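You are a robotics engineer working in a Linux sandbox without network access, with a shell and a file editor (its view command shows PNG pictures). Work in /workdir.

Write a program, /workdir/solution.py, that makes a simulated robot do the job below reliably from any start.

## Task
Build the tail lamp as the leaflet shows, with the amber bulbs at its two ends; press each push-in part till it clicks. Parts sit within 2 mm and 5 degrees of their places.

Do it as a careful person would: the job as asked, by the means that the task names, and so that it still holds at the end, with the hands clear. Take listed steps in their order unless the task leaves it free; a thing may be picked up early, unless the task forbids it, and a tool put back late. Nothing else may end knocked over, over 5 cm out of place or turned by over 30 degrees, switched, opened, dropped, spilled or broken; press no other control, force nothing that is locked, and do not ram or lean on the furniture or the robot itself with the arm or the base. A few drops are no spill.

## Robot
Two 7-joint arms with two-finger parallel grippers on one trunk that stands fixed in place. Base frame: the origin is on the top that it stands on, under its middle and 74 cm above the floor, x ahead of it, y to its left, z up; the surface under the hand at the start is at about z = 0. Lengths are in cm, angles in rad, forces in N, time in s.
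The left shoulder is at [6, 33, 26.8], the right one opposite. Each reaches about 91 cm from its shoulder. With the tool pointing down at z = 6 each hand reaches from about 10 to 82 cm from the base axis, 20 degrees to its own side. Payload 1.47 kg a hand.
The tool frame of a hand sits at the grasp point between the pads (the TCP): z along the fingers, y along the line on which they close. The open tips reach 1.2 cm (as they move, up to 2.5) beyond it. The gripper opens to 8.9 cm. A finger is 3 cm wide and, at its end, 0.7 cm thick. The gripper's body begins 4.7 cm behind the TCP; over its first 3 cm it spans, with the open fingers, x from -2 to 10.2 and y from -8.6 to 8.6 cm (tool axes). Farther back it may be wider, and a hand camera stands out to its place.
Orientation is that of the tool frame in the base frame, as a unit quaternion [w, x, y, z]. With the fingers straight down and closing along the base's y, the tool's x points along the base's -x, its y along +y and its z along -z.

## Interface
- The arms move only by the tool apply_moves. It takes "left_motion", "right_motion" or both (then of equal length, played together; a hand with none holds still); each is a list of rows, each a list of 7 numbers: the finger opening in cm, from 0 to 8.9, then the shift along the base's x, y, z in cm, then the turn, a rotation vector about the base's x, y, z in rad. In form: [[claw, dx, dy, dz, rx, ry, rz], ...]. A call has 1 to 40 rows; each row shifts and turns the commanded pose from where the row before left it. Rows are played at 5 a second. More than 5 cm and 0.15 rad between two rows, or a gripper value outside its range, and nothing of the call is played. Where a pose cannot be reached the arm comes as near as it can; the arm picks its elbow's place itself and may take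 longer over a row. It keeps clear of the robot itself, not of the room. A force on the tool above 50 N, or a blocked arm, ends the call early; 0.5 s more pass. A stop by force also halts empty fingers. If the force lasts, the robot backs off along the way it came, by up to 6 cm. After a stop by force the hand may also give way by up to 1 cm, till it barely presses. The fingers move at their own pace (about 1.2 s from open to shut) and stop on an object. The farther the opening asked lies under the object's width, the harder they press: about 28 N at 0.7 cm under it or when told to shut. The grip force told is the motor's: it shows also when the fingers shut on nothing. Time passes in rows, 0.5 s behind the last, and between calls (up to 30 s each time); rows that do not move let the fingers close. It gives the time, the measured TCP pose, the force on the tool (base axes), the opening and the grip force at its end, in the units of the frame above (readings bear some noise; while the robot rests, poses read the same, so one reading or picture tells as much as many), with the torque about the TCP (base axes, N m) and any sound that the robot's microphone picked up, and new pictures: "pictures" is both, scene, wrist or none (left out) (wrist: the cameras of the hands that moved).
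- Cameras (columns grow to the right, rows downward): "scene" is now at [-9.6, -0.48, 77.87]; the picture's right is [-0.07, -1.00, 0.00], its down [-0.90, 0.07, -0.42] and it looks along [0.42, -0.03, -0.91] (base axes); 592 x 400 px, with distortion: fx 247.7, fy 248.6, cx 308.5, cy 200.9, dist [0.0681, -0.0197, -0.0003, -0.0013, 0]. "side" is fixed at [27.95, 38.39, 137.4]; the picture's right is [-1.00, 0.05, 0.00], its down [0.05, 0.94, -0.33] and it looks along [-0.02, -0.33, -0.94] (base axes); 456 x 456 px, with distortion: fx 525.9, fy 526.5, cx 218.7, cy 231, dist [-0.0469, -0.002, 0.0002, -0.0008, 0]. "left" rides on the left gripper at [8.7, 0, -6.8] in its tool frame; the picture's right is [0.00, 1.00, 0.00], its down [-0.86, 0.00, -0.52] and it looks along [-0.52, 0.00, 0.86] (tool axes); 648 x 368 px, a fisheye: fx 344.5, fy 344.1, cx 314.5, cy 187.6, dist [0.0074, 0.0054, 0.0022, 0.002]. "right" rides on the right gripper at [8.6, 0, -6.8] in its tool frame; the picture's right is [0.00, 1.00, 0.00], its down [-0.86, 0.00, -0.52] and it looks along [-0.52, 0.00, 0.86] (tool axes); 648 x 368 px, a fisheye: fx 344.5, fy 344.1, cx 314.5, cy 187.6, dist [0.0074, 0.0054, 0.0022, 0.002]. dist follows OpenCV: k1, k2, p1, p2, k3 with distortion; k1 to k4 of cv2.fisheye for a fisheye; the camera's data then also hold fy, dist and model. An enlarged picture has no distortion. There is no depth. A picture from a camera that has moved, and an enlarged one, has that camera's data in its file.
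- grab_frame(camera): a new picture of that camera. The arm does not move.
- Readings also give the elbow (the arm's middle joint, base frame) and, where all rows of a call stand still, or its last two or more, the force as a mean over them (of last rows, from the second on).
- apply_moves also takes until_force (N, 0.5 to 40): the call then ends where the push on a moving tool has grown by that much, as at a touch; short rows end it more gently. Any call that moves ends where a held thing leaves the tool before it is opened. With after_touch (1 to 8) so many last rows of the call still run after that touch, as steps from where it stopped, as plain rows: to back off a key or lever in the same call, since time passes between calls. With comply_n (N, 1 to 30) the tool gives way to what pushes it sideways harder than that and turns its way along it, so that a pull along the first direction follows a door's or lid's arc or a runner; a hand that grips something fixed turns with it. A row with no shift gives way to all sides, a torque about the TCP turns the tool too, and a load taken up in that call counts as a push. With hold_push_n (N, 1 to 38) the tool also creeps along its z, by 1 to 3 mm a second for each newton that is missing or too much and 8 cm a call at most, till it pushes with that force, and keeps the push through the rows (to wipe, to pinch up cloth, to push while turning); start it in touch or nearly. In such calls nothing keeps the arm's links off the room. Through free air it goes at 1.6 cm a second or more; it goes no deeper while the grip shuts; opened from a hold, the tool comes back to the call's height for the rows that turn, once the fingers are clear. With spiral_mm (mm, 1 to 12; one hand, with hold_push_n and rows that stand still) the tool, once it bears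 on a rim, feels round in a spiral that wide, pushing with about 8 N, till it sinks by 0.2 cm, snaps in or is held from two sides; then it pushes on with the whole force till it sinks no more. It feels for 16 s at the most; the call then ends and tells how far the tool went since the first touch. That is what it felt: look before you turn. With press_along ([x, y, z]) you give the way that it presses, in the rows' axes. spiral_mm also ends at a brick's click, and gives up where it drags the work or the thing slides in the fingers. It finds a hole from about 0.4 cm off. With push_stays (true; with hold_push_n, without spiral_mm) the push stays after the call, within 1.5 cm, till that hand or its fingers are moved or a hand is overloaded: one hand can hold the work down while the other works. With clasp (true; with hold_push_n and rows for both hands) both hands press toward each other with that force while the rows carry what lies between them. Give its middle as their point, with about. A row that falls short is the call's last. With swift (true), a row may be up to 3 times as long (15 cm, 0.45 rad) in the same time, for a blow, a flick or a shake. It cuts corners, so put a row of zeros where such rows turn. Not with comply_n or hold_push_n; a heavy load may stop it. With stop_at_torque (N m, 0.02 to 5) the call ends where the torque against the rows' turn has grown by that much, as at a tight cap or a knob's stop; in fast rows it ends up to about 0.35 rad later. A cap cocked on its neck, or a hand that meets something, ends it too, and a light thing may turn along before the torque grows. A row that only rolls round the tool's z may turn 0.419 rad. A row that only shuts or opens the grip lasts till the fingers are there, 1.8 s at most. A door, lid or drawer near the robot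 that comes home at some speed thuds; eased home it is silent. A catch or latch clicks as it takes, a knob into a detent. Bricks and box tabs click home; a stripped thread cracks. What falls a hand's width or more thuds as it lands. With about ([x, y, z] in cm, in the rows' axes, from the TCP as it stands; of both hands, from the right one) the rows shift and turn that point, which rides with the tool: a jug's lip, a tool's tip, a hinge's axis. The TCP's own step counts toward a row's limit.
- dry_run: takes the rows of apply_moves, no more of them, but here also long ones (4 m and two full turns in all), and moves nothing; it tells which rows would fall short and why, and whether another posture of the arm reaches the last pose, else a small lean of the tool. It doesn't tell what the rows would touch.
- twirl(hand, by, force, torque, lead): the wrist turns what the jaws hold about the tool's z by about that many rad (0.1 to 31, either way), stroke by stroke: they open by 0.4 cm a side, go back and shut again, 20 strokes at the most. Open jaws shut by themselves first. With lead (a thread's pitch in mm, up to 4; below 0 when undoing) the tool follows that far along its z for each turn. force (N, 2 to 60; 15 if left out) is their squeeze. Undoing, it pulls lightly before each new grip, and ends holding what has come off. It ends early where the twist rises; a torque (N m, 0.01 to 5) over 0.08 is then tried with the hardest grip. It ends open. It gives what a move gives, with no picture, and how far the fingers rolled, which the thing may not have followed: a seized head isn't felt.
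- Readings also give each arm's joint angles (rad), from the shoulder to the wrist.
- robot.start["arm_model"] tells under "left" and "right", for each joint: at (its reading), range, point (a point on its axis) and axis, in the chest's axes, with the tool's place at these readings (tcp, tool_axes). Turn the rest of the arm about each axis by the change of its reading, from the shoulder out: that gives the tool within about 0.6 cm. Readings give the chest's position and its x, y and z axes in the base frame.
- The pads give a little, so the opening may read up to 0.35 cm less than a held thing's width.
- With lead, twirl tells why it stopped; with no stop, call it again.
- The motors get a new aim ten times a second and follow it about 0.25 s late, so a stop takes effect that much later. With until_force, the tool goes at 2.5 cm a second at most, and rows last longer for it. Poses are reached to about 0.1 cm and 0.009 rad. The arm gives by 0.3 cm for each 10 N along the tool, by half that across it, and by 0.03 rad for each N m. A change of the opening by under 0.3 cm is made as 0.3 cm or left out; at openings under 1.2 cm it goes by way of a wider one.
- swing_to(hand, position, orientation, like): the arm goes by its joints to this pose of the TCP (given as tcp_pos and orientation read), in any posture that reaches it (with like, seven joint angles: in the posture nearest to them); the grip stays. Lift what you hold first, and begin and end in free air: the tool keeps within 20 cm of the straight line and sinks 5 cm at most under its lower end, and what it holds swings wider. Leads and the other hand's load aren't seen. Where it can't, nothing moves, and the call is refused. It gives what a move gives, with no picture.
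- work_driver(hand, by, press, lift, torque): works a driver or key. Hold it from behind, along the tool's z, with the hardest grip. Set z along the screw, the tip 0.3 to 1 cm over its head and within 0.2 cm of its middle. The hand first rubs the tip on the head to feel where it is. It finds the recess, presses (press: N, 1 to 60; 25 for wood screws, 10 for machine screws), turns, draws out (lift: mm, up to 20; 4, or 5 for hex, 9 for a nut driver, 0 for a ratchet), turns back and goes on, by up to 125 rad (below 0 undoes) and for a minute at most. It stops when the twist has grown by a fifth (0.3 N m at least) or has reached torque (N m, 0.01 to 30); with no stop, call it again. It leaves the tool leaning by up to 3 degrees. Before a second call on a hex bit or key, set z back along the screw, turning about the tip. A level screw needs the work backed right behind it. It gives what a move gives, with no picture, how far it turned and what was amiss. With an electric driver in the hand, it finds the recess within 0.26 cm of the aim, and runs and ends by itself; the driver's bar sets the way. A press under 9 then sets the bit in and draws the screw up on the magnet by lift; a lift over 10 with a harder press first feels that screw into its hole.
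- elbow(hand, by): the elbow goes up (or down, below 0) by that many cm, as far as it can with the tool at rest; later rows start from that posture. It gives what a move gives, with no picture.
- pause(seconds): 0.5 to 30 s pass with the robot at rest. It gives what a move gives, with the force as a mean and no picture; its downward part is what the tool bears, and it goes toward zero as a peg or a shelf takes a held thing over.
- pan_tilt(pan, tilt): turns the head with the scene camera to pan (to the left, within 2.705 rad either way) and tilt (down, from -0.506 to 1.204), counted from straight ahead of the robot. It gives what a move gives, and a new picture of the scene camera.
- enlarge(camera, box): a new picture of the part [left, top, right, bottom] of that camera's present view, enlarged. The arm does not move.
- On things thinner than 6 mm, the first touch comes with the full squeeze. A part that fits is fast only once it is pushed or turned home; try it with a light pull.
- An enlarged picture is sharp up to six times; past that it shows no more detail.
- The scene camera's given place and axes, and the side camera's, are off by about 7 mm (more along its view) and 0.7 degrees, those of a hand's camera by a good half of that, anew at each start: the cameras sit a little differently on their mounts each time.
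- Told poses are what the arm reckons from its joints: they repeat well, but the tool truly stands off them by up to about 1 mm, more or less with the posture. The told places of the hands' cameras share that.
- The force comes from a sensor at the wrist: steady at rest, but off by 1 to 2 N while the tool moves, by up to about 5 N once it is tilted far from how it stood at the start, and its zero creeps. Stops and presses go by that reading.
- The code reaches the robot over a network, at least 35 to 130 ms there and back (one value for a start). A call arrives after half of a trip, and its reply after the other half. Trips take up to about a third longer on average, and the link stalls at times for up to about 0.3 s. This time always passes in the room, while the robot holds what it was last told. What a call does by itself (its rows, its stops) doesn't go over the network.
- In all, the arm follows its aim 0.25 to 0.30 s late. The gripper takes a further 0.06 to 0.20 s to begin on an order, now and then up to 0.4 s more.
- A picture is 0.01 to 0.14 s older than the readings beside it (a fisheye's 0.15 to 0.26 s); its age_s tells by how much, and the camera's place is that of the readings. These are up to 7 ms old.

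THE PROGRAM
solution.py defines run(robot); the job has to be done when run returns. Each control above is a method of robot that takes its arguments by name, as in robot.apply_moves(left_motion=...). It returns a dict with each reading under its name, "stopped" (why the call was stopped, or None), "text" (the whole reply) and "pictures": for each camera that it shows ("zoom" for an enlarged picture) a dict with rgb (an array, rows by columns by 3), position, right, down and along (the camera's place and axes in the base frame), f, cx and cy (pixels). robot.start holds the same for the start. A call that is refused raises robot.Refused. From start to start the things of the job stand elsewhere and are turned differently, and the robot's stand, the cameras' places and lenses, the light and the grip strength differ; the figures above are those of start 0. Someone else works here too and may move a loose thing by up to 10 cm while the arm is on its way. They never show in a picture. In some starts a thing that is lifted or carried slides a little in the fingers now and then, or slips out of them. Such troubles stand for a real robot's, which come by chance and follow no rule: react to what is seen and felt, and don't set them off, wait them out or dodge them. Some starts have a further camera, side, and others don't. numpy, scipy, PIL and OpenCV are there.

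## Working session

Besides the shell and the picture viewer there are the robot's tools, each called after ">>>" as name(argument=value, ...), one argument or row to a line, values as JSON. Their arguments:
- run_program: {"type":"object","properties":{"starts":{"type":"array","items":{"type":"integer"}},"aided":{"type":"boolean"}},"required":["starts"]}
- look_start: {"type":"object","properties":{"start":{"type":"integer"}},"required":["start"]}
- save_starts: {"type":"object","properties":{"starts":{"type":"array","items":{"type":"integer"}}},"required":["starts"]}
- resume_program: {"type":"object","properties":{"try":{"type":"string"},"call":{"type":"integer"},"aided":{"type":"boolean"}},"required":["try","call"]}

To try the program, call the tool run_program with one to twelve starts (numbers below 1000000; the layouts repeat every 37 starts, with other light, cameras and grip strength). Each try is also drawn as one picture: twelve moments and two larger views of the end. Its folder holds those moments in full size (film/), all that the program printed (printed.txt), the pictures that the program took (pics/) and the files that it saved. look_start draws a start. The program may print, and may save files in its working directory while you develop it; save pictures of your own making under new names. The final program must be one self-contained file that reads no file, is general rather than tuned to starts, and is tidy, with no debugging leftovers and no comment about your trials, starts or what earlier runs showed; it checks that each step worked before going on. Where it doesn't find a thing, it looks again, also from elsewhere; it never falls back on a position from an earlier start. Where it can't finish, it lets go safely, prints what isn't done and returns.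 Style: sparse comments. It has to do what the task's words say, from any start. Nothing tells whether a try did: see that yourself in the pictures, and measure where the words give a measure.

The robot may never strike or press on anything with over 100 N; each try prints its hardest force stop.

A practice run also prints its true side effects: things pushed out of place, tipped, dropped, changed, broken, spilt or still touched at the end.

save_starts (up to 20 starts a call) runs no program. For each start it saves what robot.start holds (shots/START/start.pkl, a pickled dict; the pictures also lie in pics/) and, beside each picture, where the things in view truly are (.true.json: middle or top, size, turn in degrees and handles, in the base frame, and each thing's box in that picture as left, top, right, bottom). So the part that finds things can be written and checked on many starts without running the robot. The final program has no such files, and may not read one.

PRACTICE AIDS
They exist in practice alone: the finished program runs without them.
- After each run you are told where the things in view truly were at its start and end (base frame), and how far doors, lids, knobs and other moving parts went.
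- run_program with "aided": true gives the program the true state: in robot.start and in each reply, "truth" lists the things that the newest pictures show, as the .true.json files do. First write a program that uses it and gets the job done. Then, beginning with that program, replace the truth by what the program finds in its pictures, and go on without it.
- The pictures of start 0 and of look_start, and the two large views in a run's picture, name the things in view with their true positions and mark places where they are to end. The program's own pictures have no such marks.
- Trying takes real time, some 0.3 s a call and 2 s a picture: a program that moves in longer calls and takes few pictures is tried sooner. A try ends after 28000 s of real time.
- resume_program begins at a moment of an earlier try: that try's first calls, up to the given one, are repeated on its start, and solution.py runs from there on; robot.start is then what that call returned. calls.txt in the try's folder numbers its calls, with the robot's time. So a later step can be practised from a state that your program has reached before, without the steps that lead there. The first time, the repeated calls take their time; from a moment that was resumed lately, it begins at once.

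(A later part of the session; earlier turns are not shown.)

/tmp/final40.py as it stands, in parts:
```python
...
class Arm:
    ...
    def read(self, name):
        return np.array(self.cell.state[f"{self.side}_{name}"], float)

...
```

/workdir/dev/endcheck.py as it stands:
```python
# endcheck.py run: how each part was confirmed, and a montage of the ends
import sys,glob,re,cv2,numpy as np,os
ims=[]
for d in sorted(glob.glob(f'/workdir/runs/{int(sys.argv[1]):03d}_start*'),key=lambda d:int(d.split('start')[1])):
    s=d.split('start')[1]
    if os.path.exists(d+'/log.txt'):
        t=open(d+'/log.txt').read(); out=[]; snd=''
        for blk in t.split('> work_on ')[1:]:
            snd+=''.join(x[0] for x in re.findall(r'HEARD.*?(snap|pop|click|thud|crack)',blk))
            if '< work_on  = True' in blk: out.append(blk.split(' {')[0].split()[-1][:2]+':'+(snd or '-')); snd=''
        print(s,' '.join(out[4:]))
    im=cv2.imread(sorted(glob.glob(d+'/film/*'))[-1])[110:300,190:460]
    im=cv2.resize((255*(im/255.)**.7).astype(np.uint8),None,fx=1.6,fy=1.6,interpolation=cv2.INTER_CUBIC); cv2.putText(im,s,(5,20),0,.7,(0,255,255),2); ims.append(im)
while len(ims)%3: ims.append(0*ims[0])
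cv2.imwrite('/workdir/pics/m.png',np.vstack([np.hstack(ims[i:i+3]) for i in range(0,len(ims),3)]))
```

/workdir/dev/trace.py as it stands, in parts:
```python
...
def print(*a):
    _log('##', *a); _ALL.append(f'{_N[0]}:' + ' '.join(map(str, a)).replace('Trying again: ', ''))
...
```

View /workdir/pics/m.png

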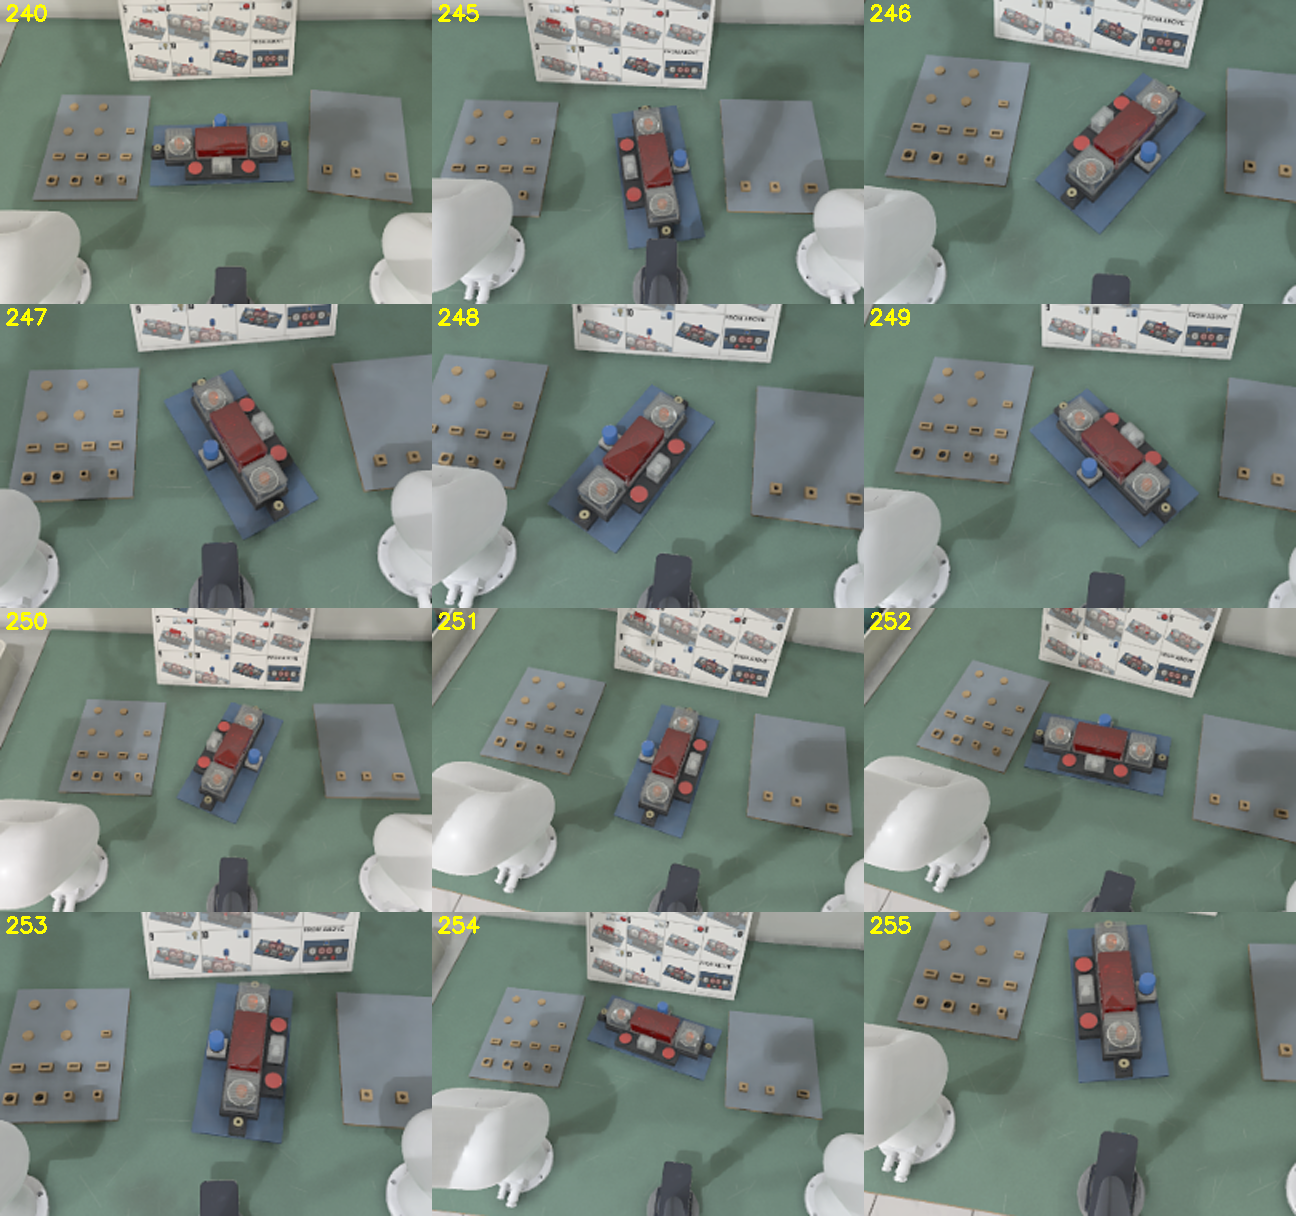

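>>> run_program(
  starts=[256,257,258,260,261,263,265,268,269,272,275,278],
)

```text
start 256: the program ran to its end; ended at 1382 s after 739 calls; force stops 0; side effects: none; picture: runs/041_start256/film.png
truly, at the start (base frame, cm): tail lamp housing middle [30.5, 2.3, 1.9], turned -166.0 degrees; reflector cup middle [42.8, 43.2, 1.8], turned -90.0 degrees; reflector cup middle [42.8, 36.2, 1.8], turned -90.0 degrees; reflector cup middle [35.8, 43.2, 1.8], turned -90.0 degrees; reflector cup middle [45.2, 28.8, 1.8], turned -102.0 degrees; steel collar middle [19.9, 33.3, 2.0], turned -72.0 degrees; steel collar middle [34.7, 24.1, 0.6], turned 171.0 degrees; amber bulb middle [24.4, 32.6, 2.8], turned -50.0 degrees; clear bulb middle [26.3, 45.8, 2.8], turned -100.0 degrees; clear bulb middle [28.8, 38.7, 3.0], turned -90.0 degrees; amber bulb middle [28.8, 28.7, 3.0], turned -90.0 degrees; small plate bulb middle [38.5, 31.0, 2.1], turned -114.0 degrees; red lens middle [41.7, -24.3, 3.2], turned -93.0 degrees; indicator lens middle [31.5, -20.9, 3.2], turned 94.0 degrees; indicator lens middle [32.8, -30.0, 3.2], turned -93.0 degrees; small plate lens middle [24.7, -30.7, 2.5], turned -2.0 degrees
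truly, at the end (base frame, cm): tail lamp housing middle [30.5, 2.3, 1.9], turned -166.0 degrees; reflector cup middle [27.9, 1.6, 3.7], turned -142.0 degrees; reflector cup middle [21.5, 0.1, 3.7], turned -90.0 degrees; reflector cup middle [33.2, 3.0, 3.7], turned 111.0 degrees; reflector cup middle [39.6, 4.5, 3.7], turned -126.0 degrees; steel collar middle [44.5, 5.7, 2.7], turned -66.0 degrees; steel collar middle [16.6, -1.2, 2.7], turned -95.0 degrees; amber bulb middle [39.6, 4.5, 4.8], turned -166.0 degrees; clear bulb middle [27.9, 1.6, 4.8], turned -166.0 degrees; clear bulb middle [33.2, 3.0, 4.8], turned 14.0 degrees; amber bulb middle [21.5, 0.1, 4.8], turned 15.0 degrees; small plate bulb middle [29.3, 7.4, 4.1], turned -165.0 degrees; red lens middle [30.5, 2.3, 5.1], turned 14.0 degrees; indicator lens middle [39.6, 4.5, 5.1], turned -166.0 degrees; indicator lens middle [21.5, 0.1, 5.1], turned 14.0 degrees; small plate lens middle [29.3, 7.4, 4.4], turned 14.0 degrees
The tail lamp is built.

start 257: the program ran to its end; ended at 1648 s after 834 calls; force stops 0; side effects: none; picture: runs/041_start257/film.png
truly, at the start (base frame, cm): tail lamp housing middle [33.2, 1.0, 1.9], turned -150.0 degrees; reflector cup middle [49.3, 41.0, 1.8], turned 110.0 degrees; reflector cup middle [51.3, 27.2, 1.8], turned -63.0 degrees; reflector cup middle [40.8, 38.2, 1.8], turned -90.0 degrees; reflector cup middle [40.8, 31.2, 1.8], turned -90.0 degrees; steel collar middle [52.4, 19.6, 1.1], turned 63.0 degrees; steel collar middle [45.0, 21.5, 2.0], turned 23.0 degrees; amber bulb middle [33.8, 28.7, 3.0], turned -90.0 degrees; clear bulb middle [30.9, 44.4, 1.0], turned 0.0 degrees; clear bulb middle [30.9, 34.3, 2.8], turned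 100.0 degrees; amber bulb middle [24.6, 22.5, 2.8], turned 5.0 degrees; small plate bulb middle [42.9, 26.5, 2.1], turned -85.0 degrees; red lens middle [48.0, -25.2, 3.2], turned -92.0 degrees; indicator lens middle [29.6, -24.3, 3.2], turned 152.0 degrees; indicator lens middle [38.8, -40.2, 3.2], turned 77.0 degrees; small plate lens middle [50.5, -38.3, 2.5], turned -35.0 degrees
truly, at the end (base frame, cm): tail lamp housing middle [33.2, 1.0, 1.9], turned -150.0 degrees; reflector cup middle [41.3, 5.7, 3.7], turned 85.0 degrees; reflector cup middle [35.5, 2.4, 3.7], turned -174.0 degrees; reflector cup middle [25.1, -3.7, 3.7], turned 32.0 degrees; reflector cup middle [30.9, -0.4, 3.7], turned 87.0 degrees; steel collar middle [20.8, -6.2, 2.7], turned 161.0 degrees; steel collar middle [45.5, 8.3, 2.7], turned 155.0 degrees; amber bulb middle [41.2, 5.7, 4.8], turned 32.0 degrees; clear bulb middle [30.8, -0.3, 4.8], turned -150.0 degrees; clear bulb middle [35.6, 2.4, 4.8], turned 30.0 degrees; amber bulb middle [25.2, -3.7, 4.8], turned 31.0 degrees; small plate bulb middle [30.5, 5.6, 4.1], turned 30.0 degrees; red lens middle [33.2, 1.0, 5.1], turned 31.0 degrees; indicator lens middle [25.2, -3.7, 5.1], turned -149.0 degrees; indicator lens middle [41.2, 5.7, 5.1], turned -150.0 degrees; small plate lens middle [30.5, 5.6, 4.4], turned 31.0 degrees
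Trying again: the fingers missed the round reflector.
The tail lamp is built.

start 258: the program ran to its end; ended at 1664 s after 861 calls; force stops 0; side effects: none; picture: runs/041_start258/film.png
truly, at the start (base frame, cm): tail lamp housing middle [35.2, -5.1, 1.9], turned -86.0 degrees; reflector cup middle [47.6, 33.6, 1.5], turned -140.0 degrees; reflector cup middle [42.8, 26.2, 1.8], turned -90.0 degrees; reflector cup middle [34.5, 38.1, 1.5], turned 140.0 degrees; reflector cup middle [46.7, 19.2, 1.8], turned 88.0 degrees; steel collar middle [23.6, 20.2, 2.0], turned -49.0 degrees; steel collar middle [24.4, 13.9, 0.6], turned -22.0 degrees; amber bulb middle [30.8, 22.8, 2.8], turned -6.0 degrees; clear bulb middle [27.0, 44.6, 1.0], turned -174.0 degrees; clear bulb middle [28.8, 28.7, 3.0], turned -90.0 degrees; amber bulb middle [30.2, 13.5, 1.0], turned -49.0 degrees; small plate bulb middle [41.2, 19.3, 2.1], turned 42.0 degrees; red lens middle [44.3, -30.3, 3.2], turned -80.0 degrees; indicator lens middle [36.5, -36.8, 3.2], turned -176.0 degrees; indicator lens middle [44.2, -47.3, 3.1], turned -29.0 degrees; small plate lens middle [23.1, -46.7, 2.5], turned -164.0 degrees
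truly, at the end (base frame, cm): tail lamp housing middle [35.2, -5.1, 1.9], turned -86.0 degrees; reflector cup middle [35.4, -7.8, 3.7], turned -48.0 degrees; reflector cup middle [35.0, -2.4, 3.7], turned -161.0 degrees; reflector cup middle [36.0, -14.4, 3.7], turned 141.0 degrees; reflector cup middle [34.5, 4.2, 3.7], turned -175.0 degrees; steel collar middle [34.1, 9.1, 2.7], turned -32.0 degrees; steel collar middle [36.4, -19.4, 2.7], turned 8.0 degrees; amber bulb middle [34.5, 4.2, 4.8], turned -86.0 degrees; clear bulb middle [35.4, -7.8, 4.8], turned -86.0 degrees; clear bulb middle [35.0, -2.4, 4.8], turned 95.0 degrees; amber bulb middle [35.9, -14.4, 4.8], turned -85.0 degrees; small plate bulb middle [29.9, -5.5, 4.1], turned 97.0 degrees; red lens middle [35.2, -5.1, 5.1], turned 94.0 degrees; indicator lens middle [35.9, -14.4, 5.1], turned 94.0 degrees; indicator lens middle [34.5, 4.2, 5.1], turned 94.0 degrees; small plate lens middle [29.9, -5.5, 4.4], turned 94.0 degrees
Trying again: the fingers missed the round reflector.
The tail lamp is built.

start 260: the program ran to its end; ended at 1956 s after 946 calls; force stops 0; side effects: none; picture: runs/041_start260/film.png
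truly, at the start (base frame, cm): tail lamp housing middle [25.4, -5.7, 1.9], turned 33.0 degrees; reflector cup middle [44.5, 38.0, 1.5], turned 81.0 degrees; reflector cup middle [46.2, 22.5, 1.8], turned -54.0 degrees; reflector cup middle [34.3, 38.0, 1.5], turned -27.0 degrees; reflector cup middle [32.6, 20.4, 1.8], turned -5.0 degrees; steel collar middle [47.9, 15.7, 0.6], turned -101.0 degrees; steel collar middle [32.8, 15.4, 2.0], turned -15.0 degrees; amber bulb middle [26.2, 22.7, 2.8], turned -72.0 degrees; clear bulb middle [28.8, 33.7, 3.0], turned -90.0 degrees; clear bulb middle [32.0, 29.8, 2.8], turned -171.0 degrees; amber bulb middle [25.1, 12.9, 1.0], turned 171.0 degrees; small plate bulb middle [39.8, 15.7, 2.1], turned 75.0 degrees; red lens middle [44.8, -32.5, 3.2], turned -93.0 degrees; indicator lens middle [36.1, -27.8, 3.2], turned -116.0 degrees; indicator lens middle [47.8, -48.0, 2.8], turned -34.0 degrees; small plate lens middle [39.4, -45.7, 2.5], turned -129.0 degrees
truly, at the end (base frame, cm): tail lamp housing middle [25.4, -5.7, 1.9], turned 33.0 degrees; reflector cup middle [27.7, -4.2, 3.7], turned -128.0 degrees; reflector cup middle [23.1, -7.2, 3.7], turned -87.0 degrees; reflector cup middle [33.2, -0.7, 3.7], turned 87.0 degrees; reflector cup middle [17.6, -10.7, 3.7], turned -49.0 degrees; steel collar middle [37.5, 2.1, 2.7], turned 97.0 degrees; steel collar middle [13.3, -13.4, 2.7], turned -103.0 degrees; amber bulb middle [17.6, -10.7, 4.8], turned 33.0 degrees; clear bulb middle [23.1, -7.2, 4.8], turned -148.0 degrees; clear bulb middle [27.7, -4.2, 4.8], turned 32.0 degrees; amber bulb middle [33.2, -0.6, 4.8], turned -146.0 degrees; small plate bulb middle [28.3, -10.1, 4.1], turned 33.0 degrees; red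 lens middle [25.4, -5.7, 5.1], turned -147.0 degrees; indicator lens middle [33.2, -0.6, 5.1], turned -147.0 degrees; indicator lens middle [17.6, -10.7, 5.1], turned -147.0 degrees; small plate lens middle [28.3, -10.1, 4.4], turned 33.0 degrees
Trying again: the fingers missed the clear bulb.
The tail lamp is built.

start 261: the program ran to its end; ended at 1582 s after 802 calls; force stops 0; side effects: none; picture: runs/041_start261/film.png
truly, at the start (base frame, cm): tail lamp housing middle [35.5, -0.9, 1.9], turned 78.0 degrees; reflector cup middle [41.5, 41.8, 1.8], turned 50.0 degrees; reflector cup middle [52.5, 43.0, 1.4], turned 68.0 degrees; reflector cup middle [50.1, 21.2, 1.8], turned -15.0 degrees; reflector cup middle [52.9, 34.0, 1.4], turned 123.0 degrees; steel collar middle [37.6, 25.9, 2.0], turned 138.0 degrees; steel collar middle [38.9, 19.5, 1.1], turned -86.0 degrees; amber bulb middle [33.8, 28.7, 3.0], turned -90.0 degrees; clear bulb middle [32.5, 41.7, 2.8], turned 20.0 degrees; clear bulb middle [33.8, 33.7, 3.0], turned -90.0 degrees; amber bulb middle [24.4, 22.8, 2.8], turned -3.0 degrees; small plate bulb middle [40.8, 23.7, 2.3], turned -90.0 degrees; red lens middle [47.3, -27.3, 3.2], turned -90.0 degrees; indicator lens middle [36.5, -24.1, 3.2], turned -19.0 degrees; indicator lens middle [39.8, -37.0, 3.2], turned -98.0 degrees; small plate lens middle [49.8, -43.1, 2.2], turned 89.0 degrees
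truly, at the end (base frame, cm): tail lamp housing middle [35.5, -0.9, 1.9], turned 78.0 degrees; reflector cup middle [37.5, 8.2, 3.7], turned -107.0 degrees; reflector cup middle [36.0, 1.8, 3.7], turned 80.0 degrees; reflector cup middle [34.9, -3.6, 3.7], turned 164.0 degrees; reflector cup middle [33.6, -10.0, 3.7], turned 113.0 degrees; steel collar middle [32.5, -14.9, 2.7], turned -175.0 degrees; steel collar middle [38.5, 13.1, 2.7], turned 134.0 degrees; amber bulb middle [33.5, -10.0, 4.8], turned -102.0 degrees; clear bulb middle [36.0, 1.8, 4.8], turned -103.0 degrees; clear bulb middle [34.9, -3.6, 4.8], turned 78.0 degrees; amber bulb middle [37.4, 8.2, 4.8], turned 79.0 degrees; small plate bulb middle [40.6, -2.0, 4.1], turned 77.0 degrees; red lens middle [35.5, -0.9, 5.1], turned 78.0 degrees; indicator lens middle [37.4, 8.2, 5.1], turned -102.0 degrees; indicator lens middle [33.5, -10.0, 5.1], turned 78.0 degrees; small plate lens middle [40.6, -2.0, 4.4], turned 78.0 degrees
The tail lamp is built.

start 263: the program ran to its end; ended at 1469 s after 763 calls; force stops 0; side effects: none; picture: runs/041_start263/film.png
truly, at the start (base frame, cm): tail lamp housing middle [33.5, -4.1, 1.9], turned 178.0 degrees; reflector cup middle [51.6, 34.8, 1.8], turned -164.0 degrees; reflector cup middle [46.9, 19.4, 1.5], turned -9.0 degrees; reflector cup middle [40.8, 38.2, 1.8], turned -90.0 degrees; reflector cup middle [40.8, 31.2, 1.8], turned -90.0 degrees; steel collar middle [39.3, 19.7, 1.0], turned -142.0 degrees; steel collar middle [52.3, 20.4, 1.1], turned 16.0 degrees; amber bulb middle [20.1, 27.8, 1.0], turned 110.0 degrees; clear bulb middle [34.4, 43.2, 1.9], turned 63.0 degrees; clear bulb middle [33.8, 33.7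, 3.0], turned -90.0 degrees; amber bulb middle [32.1, 24.5, 2.8], turned -162.0 degrees; small plate bulb middle [40.8, 23.7, 2.3], turned -90.0 degrees; red lens middle [50.1, -29.9, 3.2], turned -66.0 degrees; indicator lens middle [35.3, -31.5, 3.2], turned -18.0 degrees; indicator lens middle [36.5, -41.4, 3.2], turned -48.0 degrees; small plate lens middle [50.9, -40.7, 2.5], turned 103.0 degrees
truly, at the end (base frame, cm): tail lamp housing middle [33.5, -4.1, 1.9], turned 178.0 degrees; reflector cup middle [42.7, -4.5, 3.7], turned 165.0 degrees; reflector cup middle [30.8, -4.0, 3.7], turned 77.0 degrees; reflector cup middle [24.2, -3.8, 3.7], turned -34.0 degrees; reflector cup middle [36.3, -4.2, 3.7], turned -29.0 degrees; steel collar middle [47.7, -4.7, 2.7], turned -48.0 degrees; steel collar middle [19.1, -3.6, 2.7], turned -159.0 degrees; amber bulb middle [24.2, -3.8, 4.8], turned -2.0 degrees; clear bulb middle [36.2, -4.2, 4.8], turned 178.0 degrees; clear bulb middle [30.7, -4.0, 4.8], turned -3.0 degrees; amber bulb middle [42.8, -4.5, 4.8], turned -2.0 degrees; small plate bulb middle [33.7, 1.2, 4.1], turned -2.0 degrees; red lens middle [33.5, -4.1, 5.1], turned -2.0 degrees; indicator lens middle [24.2, -3.8, 5.1], turned 178.0 degrees; indicator lens middle [42.8, -4.5, 5.1], turned -2.0 degrees; small plate lens middle [33.7, 1.2, 4.4], turned 178.0 degrees
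The tail lamp is built.

start 265: the program ran to its end; ended at 1475 s after 754 calls; force stops 0; side effects: none; picture: runs/041_start265/film.png
truly, at the start (base frame, cm): tail lamp housing middle [30.7, 8.4, 1.9], turned 9.0 degrees; reflector cup middle [47.7, 44.8, 1.5], turned -39.0 degrees; reflector cup middle [42.8, 36.2, 1.8], turned -90.0 degrees; reflector cup middle [35.2, 46.2, 1.8], turned 170.0 degrees; reflector cup middle [34.6, 32.1, 1.8], turned -89.0 degrees; steel collar middle [22.5, 25.5, 2.0], turned 98.0 degrees; steel collar middle [26.7, 25.6, 2.0], turned -113.0 degrees; amber bulb middle [25.9, 33.2, 2.8], turned 96.0 degrees; clear bulb middle [28.0, 47.8, 1.9], turned -158.0 degrees; clear bulb middle [26.1, 37.1, 2.8], turned 44.0 degrees; amber bulb middle [40.9, 18.9, 1.0], turned 102.0 degrees; small plate bulb middle [43.4, 26.8, 2.1], turned 129.0 degrees; red lens middle [44.0, -27.5, 3.2], turned 71.0 degrees; indicator lens middle [34.8, -19.2, 3.2], turned -113.0 degrees; indicator lens middle [31.3, -27.3, 3.2], turned -113.0 degrees; small plate lens middle [27.1, -33.6, 2.5], turned -146.0 degrees
truly, at the end (base frame, cm): tail lamp housing middle [30.7, 8.4, 1.9], turned 9.0 degrees; reflector cup middle [28.0, 7.9, 3.7], turned 93.0 degrees; reflector cup middle [39.9, 9.7, 3.7], turned -94.0 degrees; reflector cup middle [21.5, 6.9, 3.7], turned -170.0 degrees; reflector cup middle [33.4, 8.8, 3.7], turned 176.0 degrees; steel collar middle [16.5, 6.1, 2.7], turned -64.0 degrees; steel collar middle [44.8, 10.6, 2.7], turned -89.0 degrees; amber bulb middle [21.5, 6.9, 4.8], turned 9.0 degrees; clear bulb middle [33.4, 8.8, 4.8], turned 10.0 degrees; clear bulb middle [27.9, 7.9, 4.8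], turned 9.0 degrees; amber bulb middle [39.8, 9.8, 4.8], turned 8.0 degrees; small plate bulb middle [31.5, 3.1, 4.1], turned 6.0 degrees; red lens middle [30.7, 8.4, 5.1], turned 9.0 degrees; indicator lens middle [39.8, 9.8, 5.1], turned 9.0 degrees; indicator lens middle [21.5, 6.9, 5.1], turned -171.0 degrees; small plate lens middle [31.5, 3.1, 4.4], turned -171.0 degrees
The tail lamp is built.

start 268: the program ran to its end; ended at 1385 s after 714 calls; force stops 0; side effects: none; picture: runs/041_start268/film.png
truly, at the start (base frame, cm): tail lamp housing middle [34.5, 4.0, 1.9], turned -89.0 degrees; reflector cup middle [45.8, 26.1, 1.8], turned 52.0 degrees; reflector cup middle [43.8, 33.4, 1.8], turned 3.0 degrees; reflector cup middle [34.9, 48.3, 1.4], turned 163.0 degrees; reflector cup middle [35.8, 36.2, 1.8], turned -90.0 degrees; steel collar middle [19.9, 24.7, 1.0], turned 7.0 degrees; steel collar middle [33.8, 31.5, 2.0], turned 19.0 degrees; amber bulb middle [26.6, 34.1, 2.8], turned -174.0 degrees; clear bulb middle [32.5, 42.4, 2.8], turned 147.0 degrees; clear bulb middle [25.8, 39.4, 2.8], turned -171.0 degrees; amber bulb middle [25.6, 28.9, 2.8], turned -50.0 degrees; small plate bulb middle [38.7, 24.4, 1.2], turned 29.0 degrees; red lens middle [47.4, -24.9, 3.0], turned 85.0 degrees; indicator lens middle [33.6, -19.6, 3.2], turned -93.0 degrees; indicator lens middle [19.6, -17.9, 3.2], turned -3.0 degrees; small plate lens middle [32.4, -36.3, 2.5], turned 10.0 degrees
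truly, at the end (base frame, cm): tail lamp housing middle [34.5, 4.0, 1.9], turned -89.0 degrees; reflector cup middle [34.5, 6.8, 3.7], turned 173.0 degrees; reflector cup middle [34.3, 13.3, 3.7], turned -161.0 degrees; reflector cup middle [34.5, 1.2, 3.7], turned 164.0 degrees; reflector cup middle [34.7, -5.3, 3.7], turned 132.0 degrees; steel collar middle [34.9, -10.3, 2.7], turned -19.0 degrees; steel collar middle [34.2, 18.3, 2.7], turned 99.0 degrees; amber bulb middle [34.3, 13.3, 4.8], turned 91.0 degrees; clear bulb middle [34.4, 6.8, 4.8], turned -89.0 degrees; clear bulb middle [34.6, 1.3, 4.8], turned -89.0 degrees; amber bulb middle [34.7, -5.3, 4.8], turned -88.0 degrees; small plate bulb middle [29.2, 3.9, 4.1], turned -90.0 degrees; red lens middle [34.5, 4.0, 5.1], turned -89.0 degrees; indicator lens middle [34.7, -5.3, 5.1], turned -89.0 degrees; indicator lens middle [34.3, 13.3, 5.1], turned -89.0 degrees; small plate lens middle [29.2, 3.9, 4.4], turned 91.0 degrees
The tail lamp is built.

start 269: the program ran to its end; ended at 1927 s after 967 calls; force stops 0; side effects: none; picture: runs/041_start269/film.png
truly, at the start (base frame, cm): tail lamp housing middle [29.5, -4.9, 1.9], turned -177.0 degrees; reflector cup middle [44.2, 36.4, 1.8], turned -19.0 degrees; reflector cup middle [47.6, 21.9, 1.5], turned -76.0 degrees; reflector cup middle [35.8, 33.2, 1.8], turned -90.0 degrees; reflector cup middle [37.3, 14.3, 1.5], turned -107.0 degrees; steel collar middle [38.6, 21.4, 2.0], turned -135.0 degrees; steel collar middle [22.7, 20.3, 2.0], turned -78.0 degrees; amber bulb middle [28.8, 23.7, 3.0], turned -90.0 degrees; clear bulb middle [28.8, 33.7, 3.0], turned -90.0 degrees; clear bulb middle [26.3, 28.1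, 2.8], turned 1.0 degrees; amber bulb middle [24.9, 9.7, 1.0], turned 60.0 degrees; small plate bulb middle [30.7, 13.7, 0.6], turned -6.0 degrees; red lens middle [46.1, -27.4, 3.0], turned -90.0 degrees; indicator lens middle [34.7, -26.6, 3.2], turned 89.0 degrees; indicator lens middle [34.7, -38.6, 3.2], turned -86.0 degrees; small plate lens middle [16.3, -33.3, 1.3], turned 109.0 degrees
truly, at the end (base frame, cm): tail lamp housing middle [29.5, -4.9, 1.9], turned -177.0 degrees; reflector cup middle [32.3, -4.7, 3.7], turned 95.0 degrees; reflector cup middle [38.8, -4.3, 3.7], turned 153.0 degrees; reflector cup middle [20.2, -5.4, 3.7], turned 118.0 degrees; reflector cup middle [26.8, -5.1, 3.7], turned 138.0 degrees; steel collar middle [43.8, -4.1, 2.7], turned 55.0 degrees; steel collar middle [15.2, -5.7, 2.7], turned -1.0 degrees; amber bulb middle [38.8, -4.3, 4.8], turned 4.0 degrees; clear bulb middle [32.3, -4.7, 4.8], turned -174.0 degrees; clear bulb middle [26.8, -5.0, 4.8], turned 3.0 degrees; amber bulb middle [20.2, -5.4, 4.8], turned 5.0 degrees; small plate bulb middle [29.2, 0.4, 4.1], turned -178.0 degrees; red lens middle [29.5, -4.9, 5.1], turned -177.0 degrees; indicator lens middle [38.8, -4.3, 5.1], turned -177.0 degrees; indicator lens middle [20.2, -5.4, 5.1], turned -176.0 degrees; small plate lens middle [29.2, 0.4, 4.4], turned -177.0 degrees
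The tail lamp is built.

start 272: the program ran to its end; ended at 1626 s after 788 calls; force stops 0; side effects: none; picture: runs/041_start272/film.png
truly, at the start (base frame, cm): tail lamp housing middle [32.6, 7.4, 1.9], turned 90.0 degrees; reflector cup middle [47.0, 47.3, 1.4], turned -29.0 degrees; reflector cup middle [47.7, 33.7, 1.5], turned 32.0 degrees; reflector cup middle [35.8, 43.2, 1.8], turned -90.0 degrees; reflector cup middle [35.8, 36.2, 1.8], turned -90.0 degrees; steel collar middle [20.1, 26.6, 2.0], turned -174.0 degrees; steel collar middle [26.1, 25.7, 2.0], turned 23.0 degrees; amber bulb middle [28.8, 33.7, 3.0], turned -90.0 degrees; clear bulb middle [30.1, 46.6, 2.8], turned 130.0 degrees; clear bulb middle [28.8, 38.7, 3.0], turned -90.0 degrees; amber bulb middle [33.5, 29.1, 2.8], turned -97.0 degrees; small plate bulb middle [37.0, 27.5, 2.1], turned -170.0 degrees; red lens middle [47.6, -35.8, 2.8], turned 20.0 degrees; indicator lens middle [36.6, -13.1, 2.8], turned 175.0 degrees; indicator lens middle [44.9, -14.3, 2.9], turned 123.0 degrees; small plate lens middle [33.1, -40.2, 1.3], turned 7.0 degrees
truly, at the end (base frame, cm): tail lamp housing middle [32.6, 7.4, 1.9], turned 90.0 degrees; reflector cup middle [32.6, 16.7, 3.7], turned 50.0 degrees; reflector cup middle [32.7, -1.9, 3.7], turned 59.0 degrees; reflector cup middle [32.6, 4.6, 3.7], turned -47.0 degrees; reflector cup middle [32.6, 10.1, 3.7], turned 174.0 degrees; steel collar middle [32.7, -6.9, 2.7], turned 158.0 degrees; steel collar middle [32.5, 21.7, 2.7], turned 122.0 degrees; amber bulb middle [32.7, -1.9, 4.8], turned -87.0 degrees; clear bulb middle [32.6, 10.1, 4.8], turned -90.0 degrees; clear bulb middle [32.6, 4.6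, 4.8], turned -90.0 degrees; amber bulb middle [32.5, 16.7, 4.8], turned 91.0 degrees; small plate bulb middle [37.9, 7.4, 4.1], turned -89.0 degrees; red lens middle [32.6, 7.4, 5.1], turned -89.0 degrees; indicator lens middle [32.7, -1.9, 5.1], turned 91.0 degrees; indicator lens middle [32.5, 16.7, 5.1], turned 90.0 degrees; small plate lens middle [37.9, 7.4, 4.4], turned 91.0 degrees
The tail lamp is built.

start 275: the program ran to its end; ended at 1830 s after 938 calls; force stops 0; side effects: none; picture: runs/041_start275/film.png
truly, at the start (base frame, cm): tail lamp housing middle [24.6, 3.6, 1.9], turned 146.0 degrees; reflector cup middle [46.9, 46.5, 1.5], turned 45.0 degrees; reflector cup middle [44.0, 27.8, 1.8], turned 107.0 degrees; reflector cup middle [35.8, 43.2, 1.8], turned -90.0 degrees; reflector cup middle [35.8, 36.2, 1.8], turned -90.0 degrees; steel collar middle [20.5, 27.6, 2.0], turned -123.0 degrees; steel collar middle [26.0, 26.4, 2.0], turned -162.0 degrees; amber bulb middle [25.9, 37.3, 1.9], turned -136.0 degrees; clear bulb middle [28.8, 43.7, 3.0], turned -90.0 degrees; clear bulb middle [28.8, 38.7, 3.0], turned -90.0 degrees; amber bulb middle [32.4, 27.3, 2.8], turned -151.0 degrees; small plate bulb middle [35.8, 28.7, 2.3], turned -90.0 degrees; red lens middle [42.7, -22.4, 3.2], turned -93.0 degrees; indicator lens middle [18.0, -19.9, 2.9], turned -172.0 degrees; indicator lens middle [33.6, -28.0, 3.2], turned -93.0 degrees; small plate lens middle [38.8, -35.9, 2.5], turned 68.0 degrees
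truly, at the end (base frame, cm): tail lamp housing middle [24.6, 3.6, 1.9], turned 146.0 degrees; reflector cup middle [22.3, 5.1, 3.7], turned -49.0 degrees; reflector cup middle [32.4, -1.6, 3.7], turned -112.0 degrees; reflector cup middle [26.9, 2.0, 3.7], turned 141.0 degrees; reflector cup middle [16.9, 8.7, 3.7], turned -98.0 degrees; steel collar middle [36.5, -4.4, 2.7], turned 24.0 degrees; steel collar middle [12.7, 11.5, 2.7], turned 177.0 degrees; amber bulb middle [16.9, 8.8, 4.8], turned 146.0 degrees; clear bulb middle [22.3, 5.1, 4.8], turned 146.0 degrees; clear bulb middle [26.9, 2.0, 4.8], turned -34.0 degrees; amber bulb middle [32.3, -1.6, 4.8], turned -34.0 degrees; small plate bulb middle [27.5, 8.0, 4.1], turned 145.0 degrees; red lens middle [24.6, 3.6, 5.1], turned 146.0 degrees; indicator lens middle [16.9, 8.8, 5.1], turned 146.0 degrees; indicator lens middle [32.3, -1.6, 5.1], turned -34.0 degrees; small plate lens middle [27.5, 8.0, 4.4], turned -34.0 degrees
Trying again: the arm falls short.
Trying again: the hand would meet the robot.
Trying again: the hand would meet the robot.
Trying again: the arm falls short.
The tail lamp is built.

start 278: the program ran to its end; ended at 1442 s after 754 calls; force stops 0; side effects: none; picture: runs/041_start278/film.png
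truly, at the start (base frame, cm): tail lamp housing middle [33.9, 0.7, 1.9], turned 162.0 degrees; reflector cup middle [47.0, 21.8, 1.8], turned 156.0 degrees; reflector cup middle [52.7, 39.2, 1.5], turned 73.0 degrees; reflector cup middle [38.4, 43.1, 1.5], turned 103.0 degrees; reflector cup middle [40.8, 31.2, 1.8], turned -90.0 degrees; steel collar middle [30.8, 31.3, 2.0], turned -2.0 degrees; steel collar middle [25.4, 28.3, 1.5], turned 82.0 degrees; amber bulb middle [33.8, 28.7, 3.0], turned -90.0 degrees; clear bulb middle [30.7, 37.4, 2.8], turned 135.0 degrees; clear bulb middle [33.8, 33.7, 3.0], turned -90.0 degrees; amber bulb middle [36.8, 22.5, 2.8], turned -34.0 degrees; small plate bulb middle [46.3, 27.0, 2.1], turned -8.0 degrees; red lens middle [48.4, -27.1, 3.2], turned -97.0 degrees; indicator lens middle [38.3, -22.2, 3.2], turned 153.0 degrees; indicator lens middle [39.0, -32.1, 3.2], turned -97.0 degrees; small plate lens middle [46.8, -41.0, 2.5], turned -106.0 degrees
truly, at the end (base frame, cm): tail lamp housing middle [33.9, 0.7, 1.9], turned 162.0 degrees; reflector cup middle [42.8, -2.1, 3.7], turned 118.0 degrees; reflector cup middle [25.0, 3.5, 3.7], turned 54.0 degrees; reflector cup middle [36.6, -0.1, 3.7], turned -5.0 degrees; reflector cup middle [31.3, 1.5, 3.7], turned -29.0 degrees; steel collar middle [47.6, -3.6, 2.7], turned -65.0 degrees; steel collar middle [20.3, 5.0, 2.7], turned -123.0 degrees; amber bulb middle [42.8, -2.1, 4.8], turned -16.0 degrees; clear bulb middle [31.3, 1.5, 4.8], turned 163.0 degrees; clear bulb middle [36.5, -0.1, 4.8], turned -17.0 degrees; amber bulb middle [25.0, 3.5, 4.8], turned 163.0 degrees; small plate bulb middle [35.5, 5.8, 4.1], turned -18.0 degrees; red lens middle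 [33.9, 0.7, 5.1], turned -18.0 degrees; indicator lens middle [25.0, 3.5, 5.1], turned 162.0 degrees; indicator lens middle [42.8, -2.1, 5.1], turned 162.0 degrees; small plate lens middle [35.5, 5.8, 4.4], turned 162.0 degrees
The tail lamp is built.
```

```bash
cd /workdir && cmp solution.py /tmp/final40.py && echo same && python -c "import ast;ast.parse(open('solution.py').read());print('parses')" && wc -l solution.py && timeout 120 python dev/endcheck.py 41 && ls -la pics/m.png
```

```text
same
parses
2210 solution.py
-rw-r--r-- 1 agent agent 1829373 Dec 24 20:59 pics/m.png
```

View /workdir/pics/m.png

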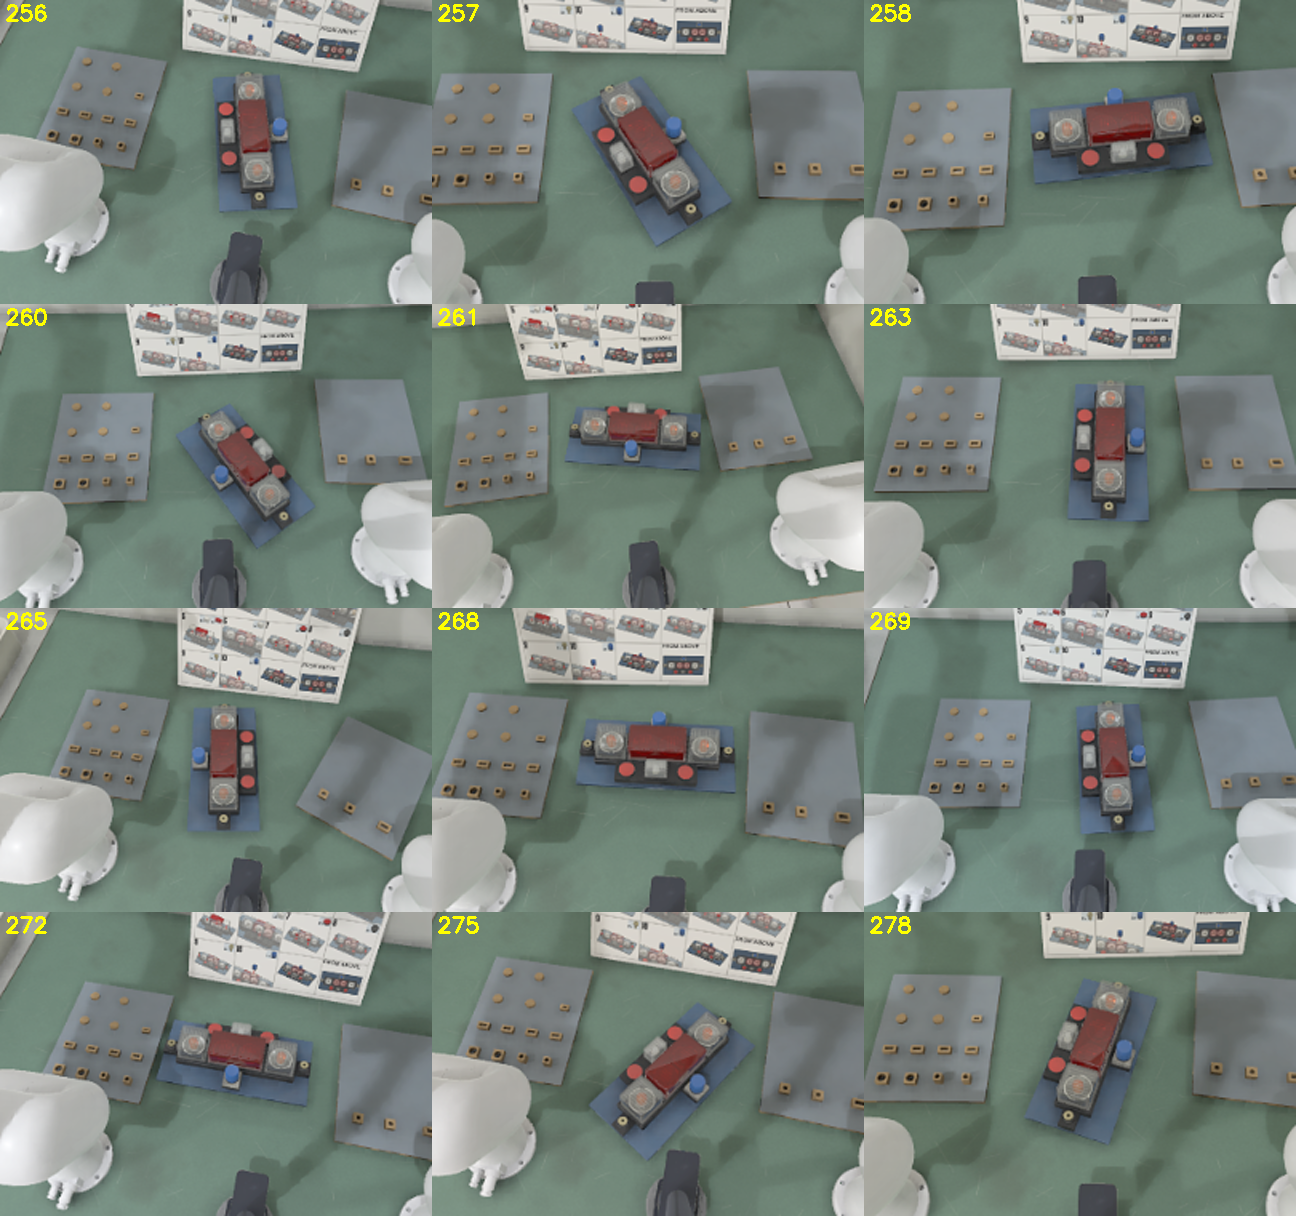

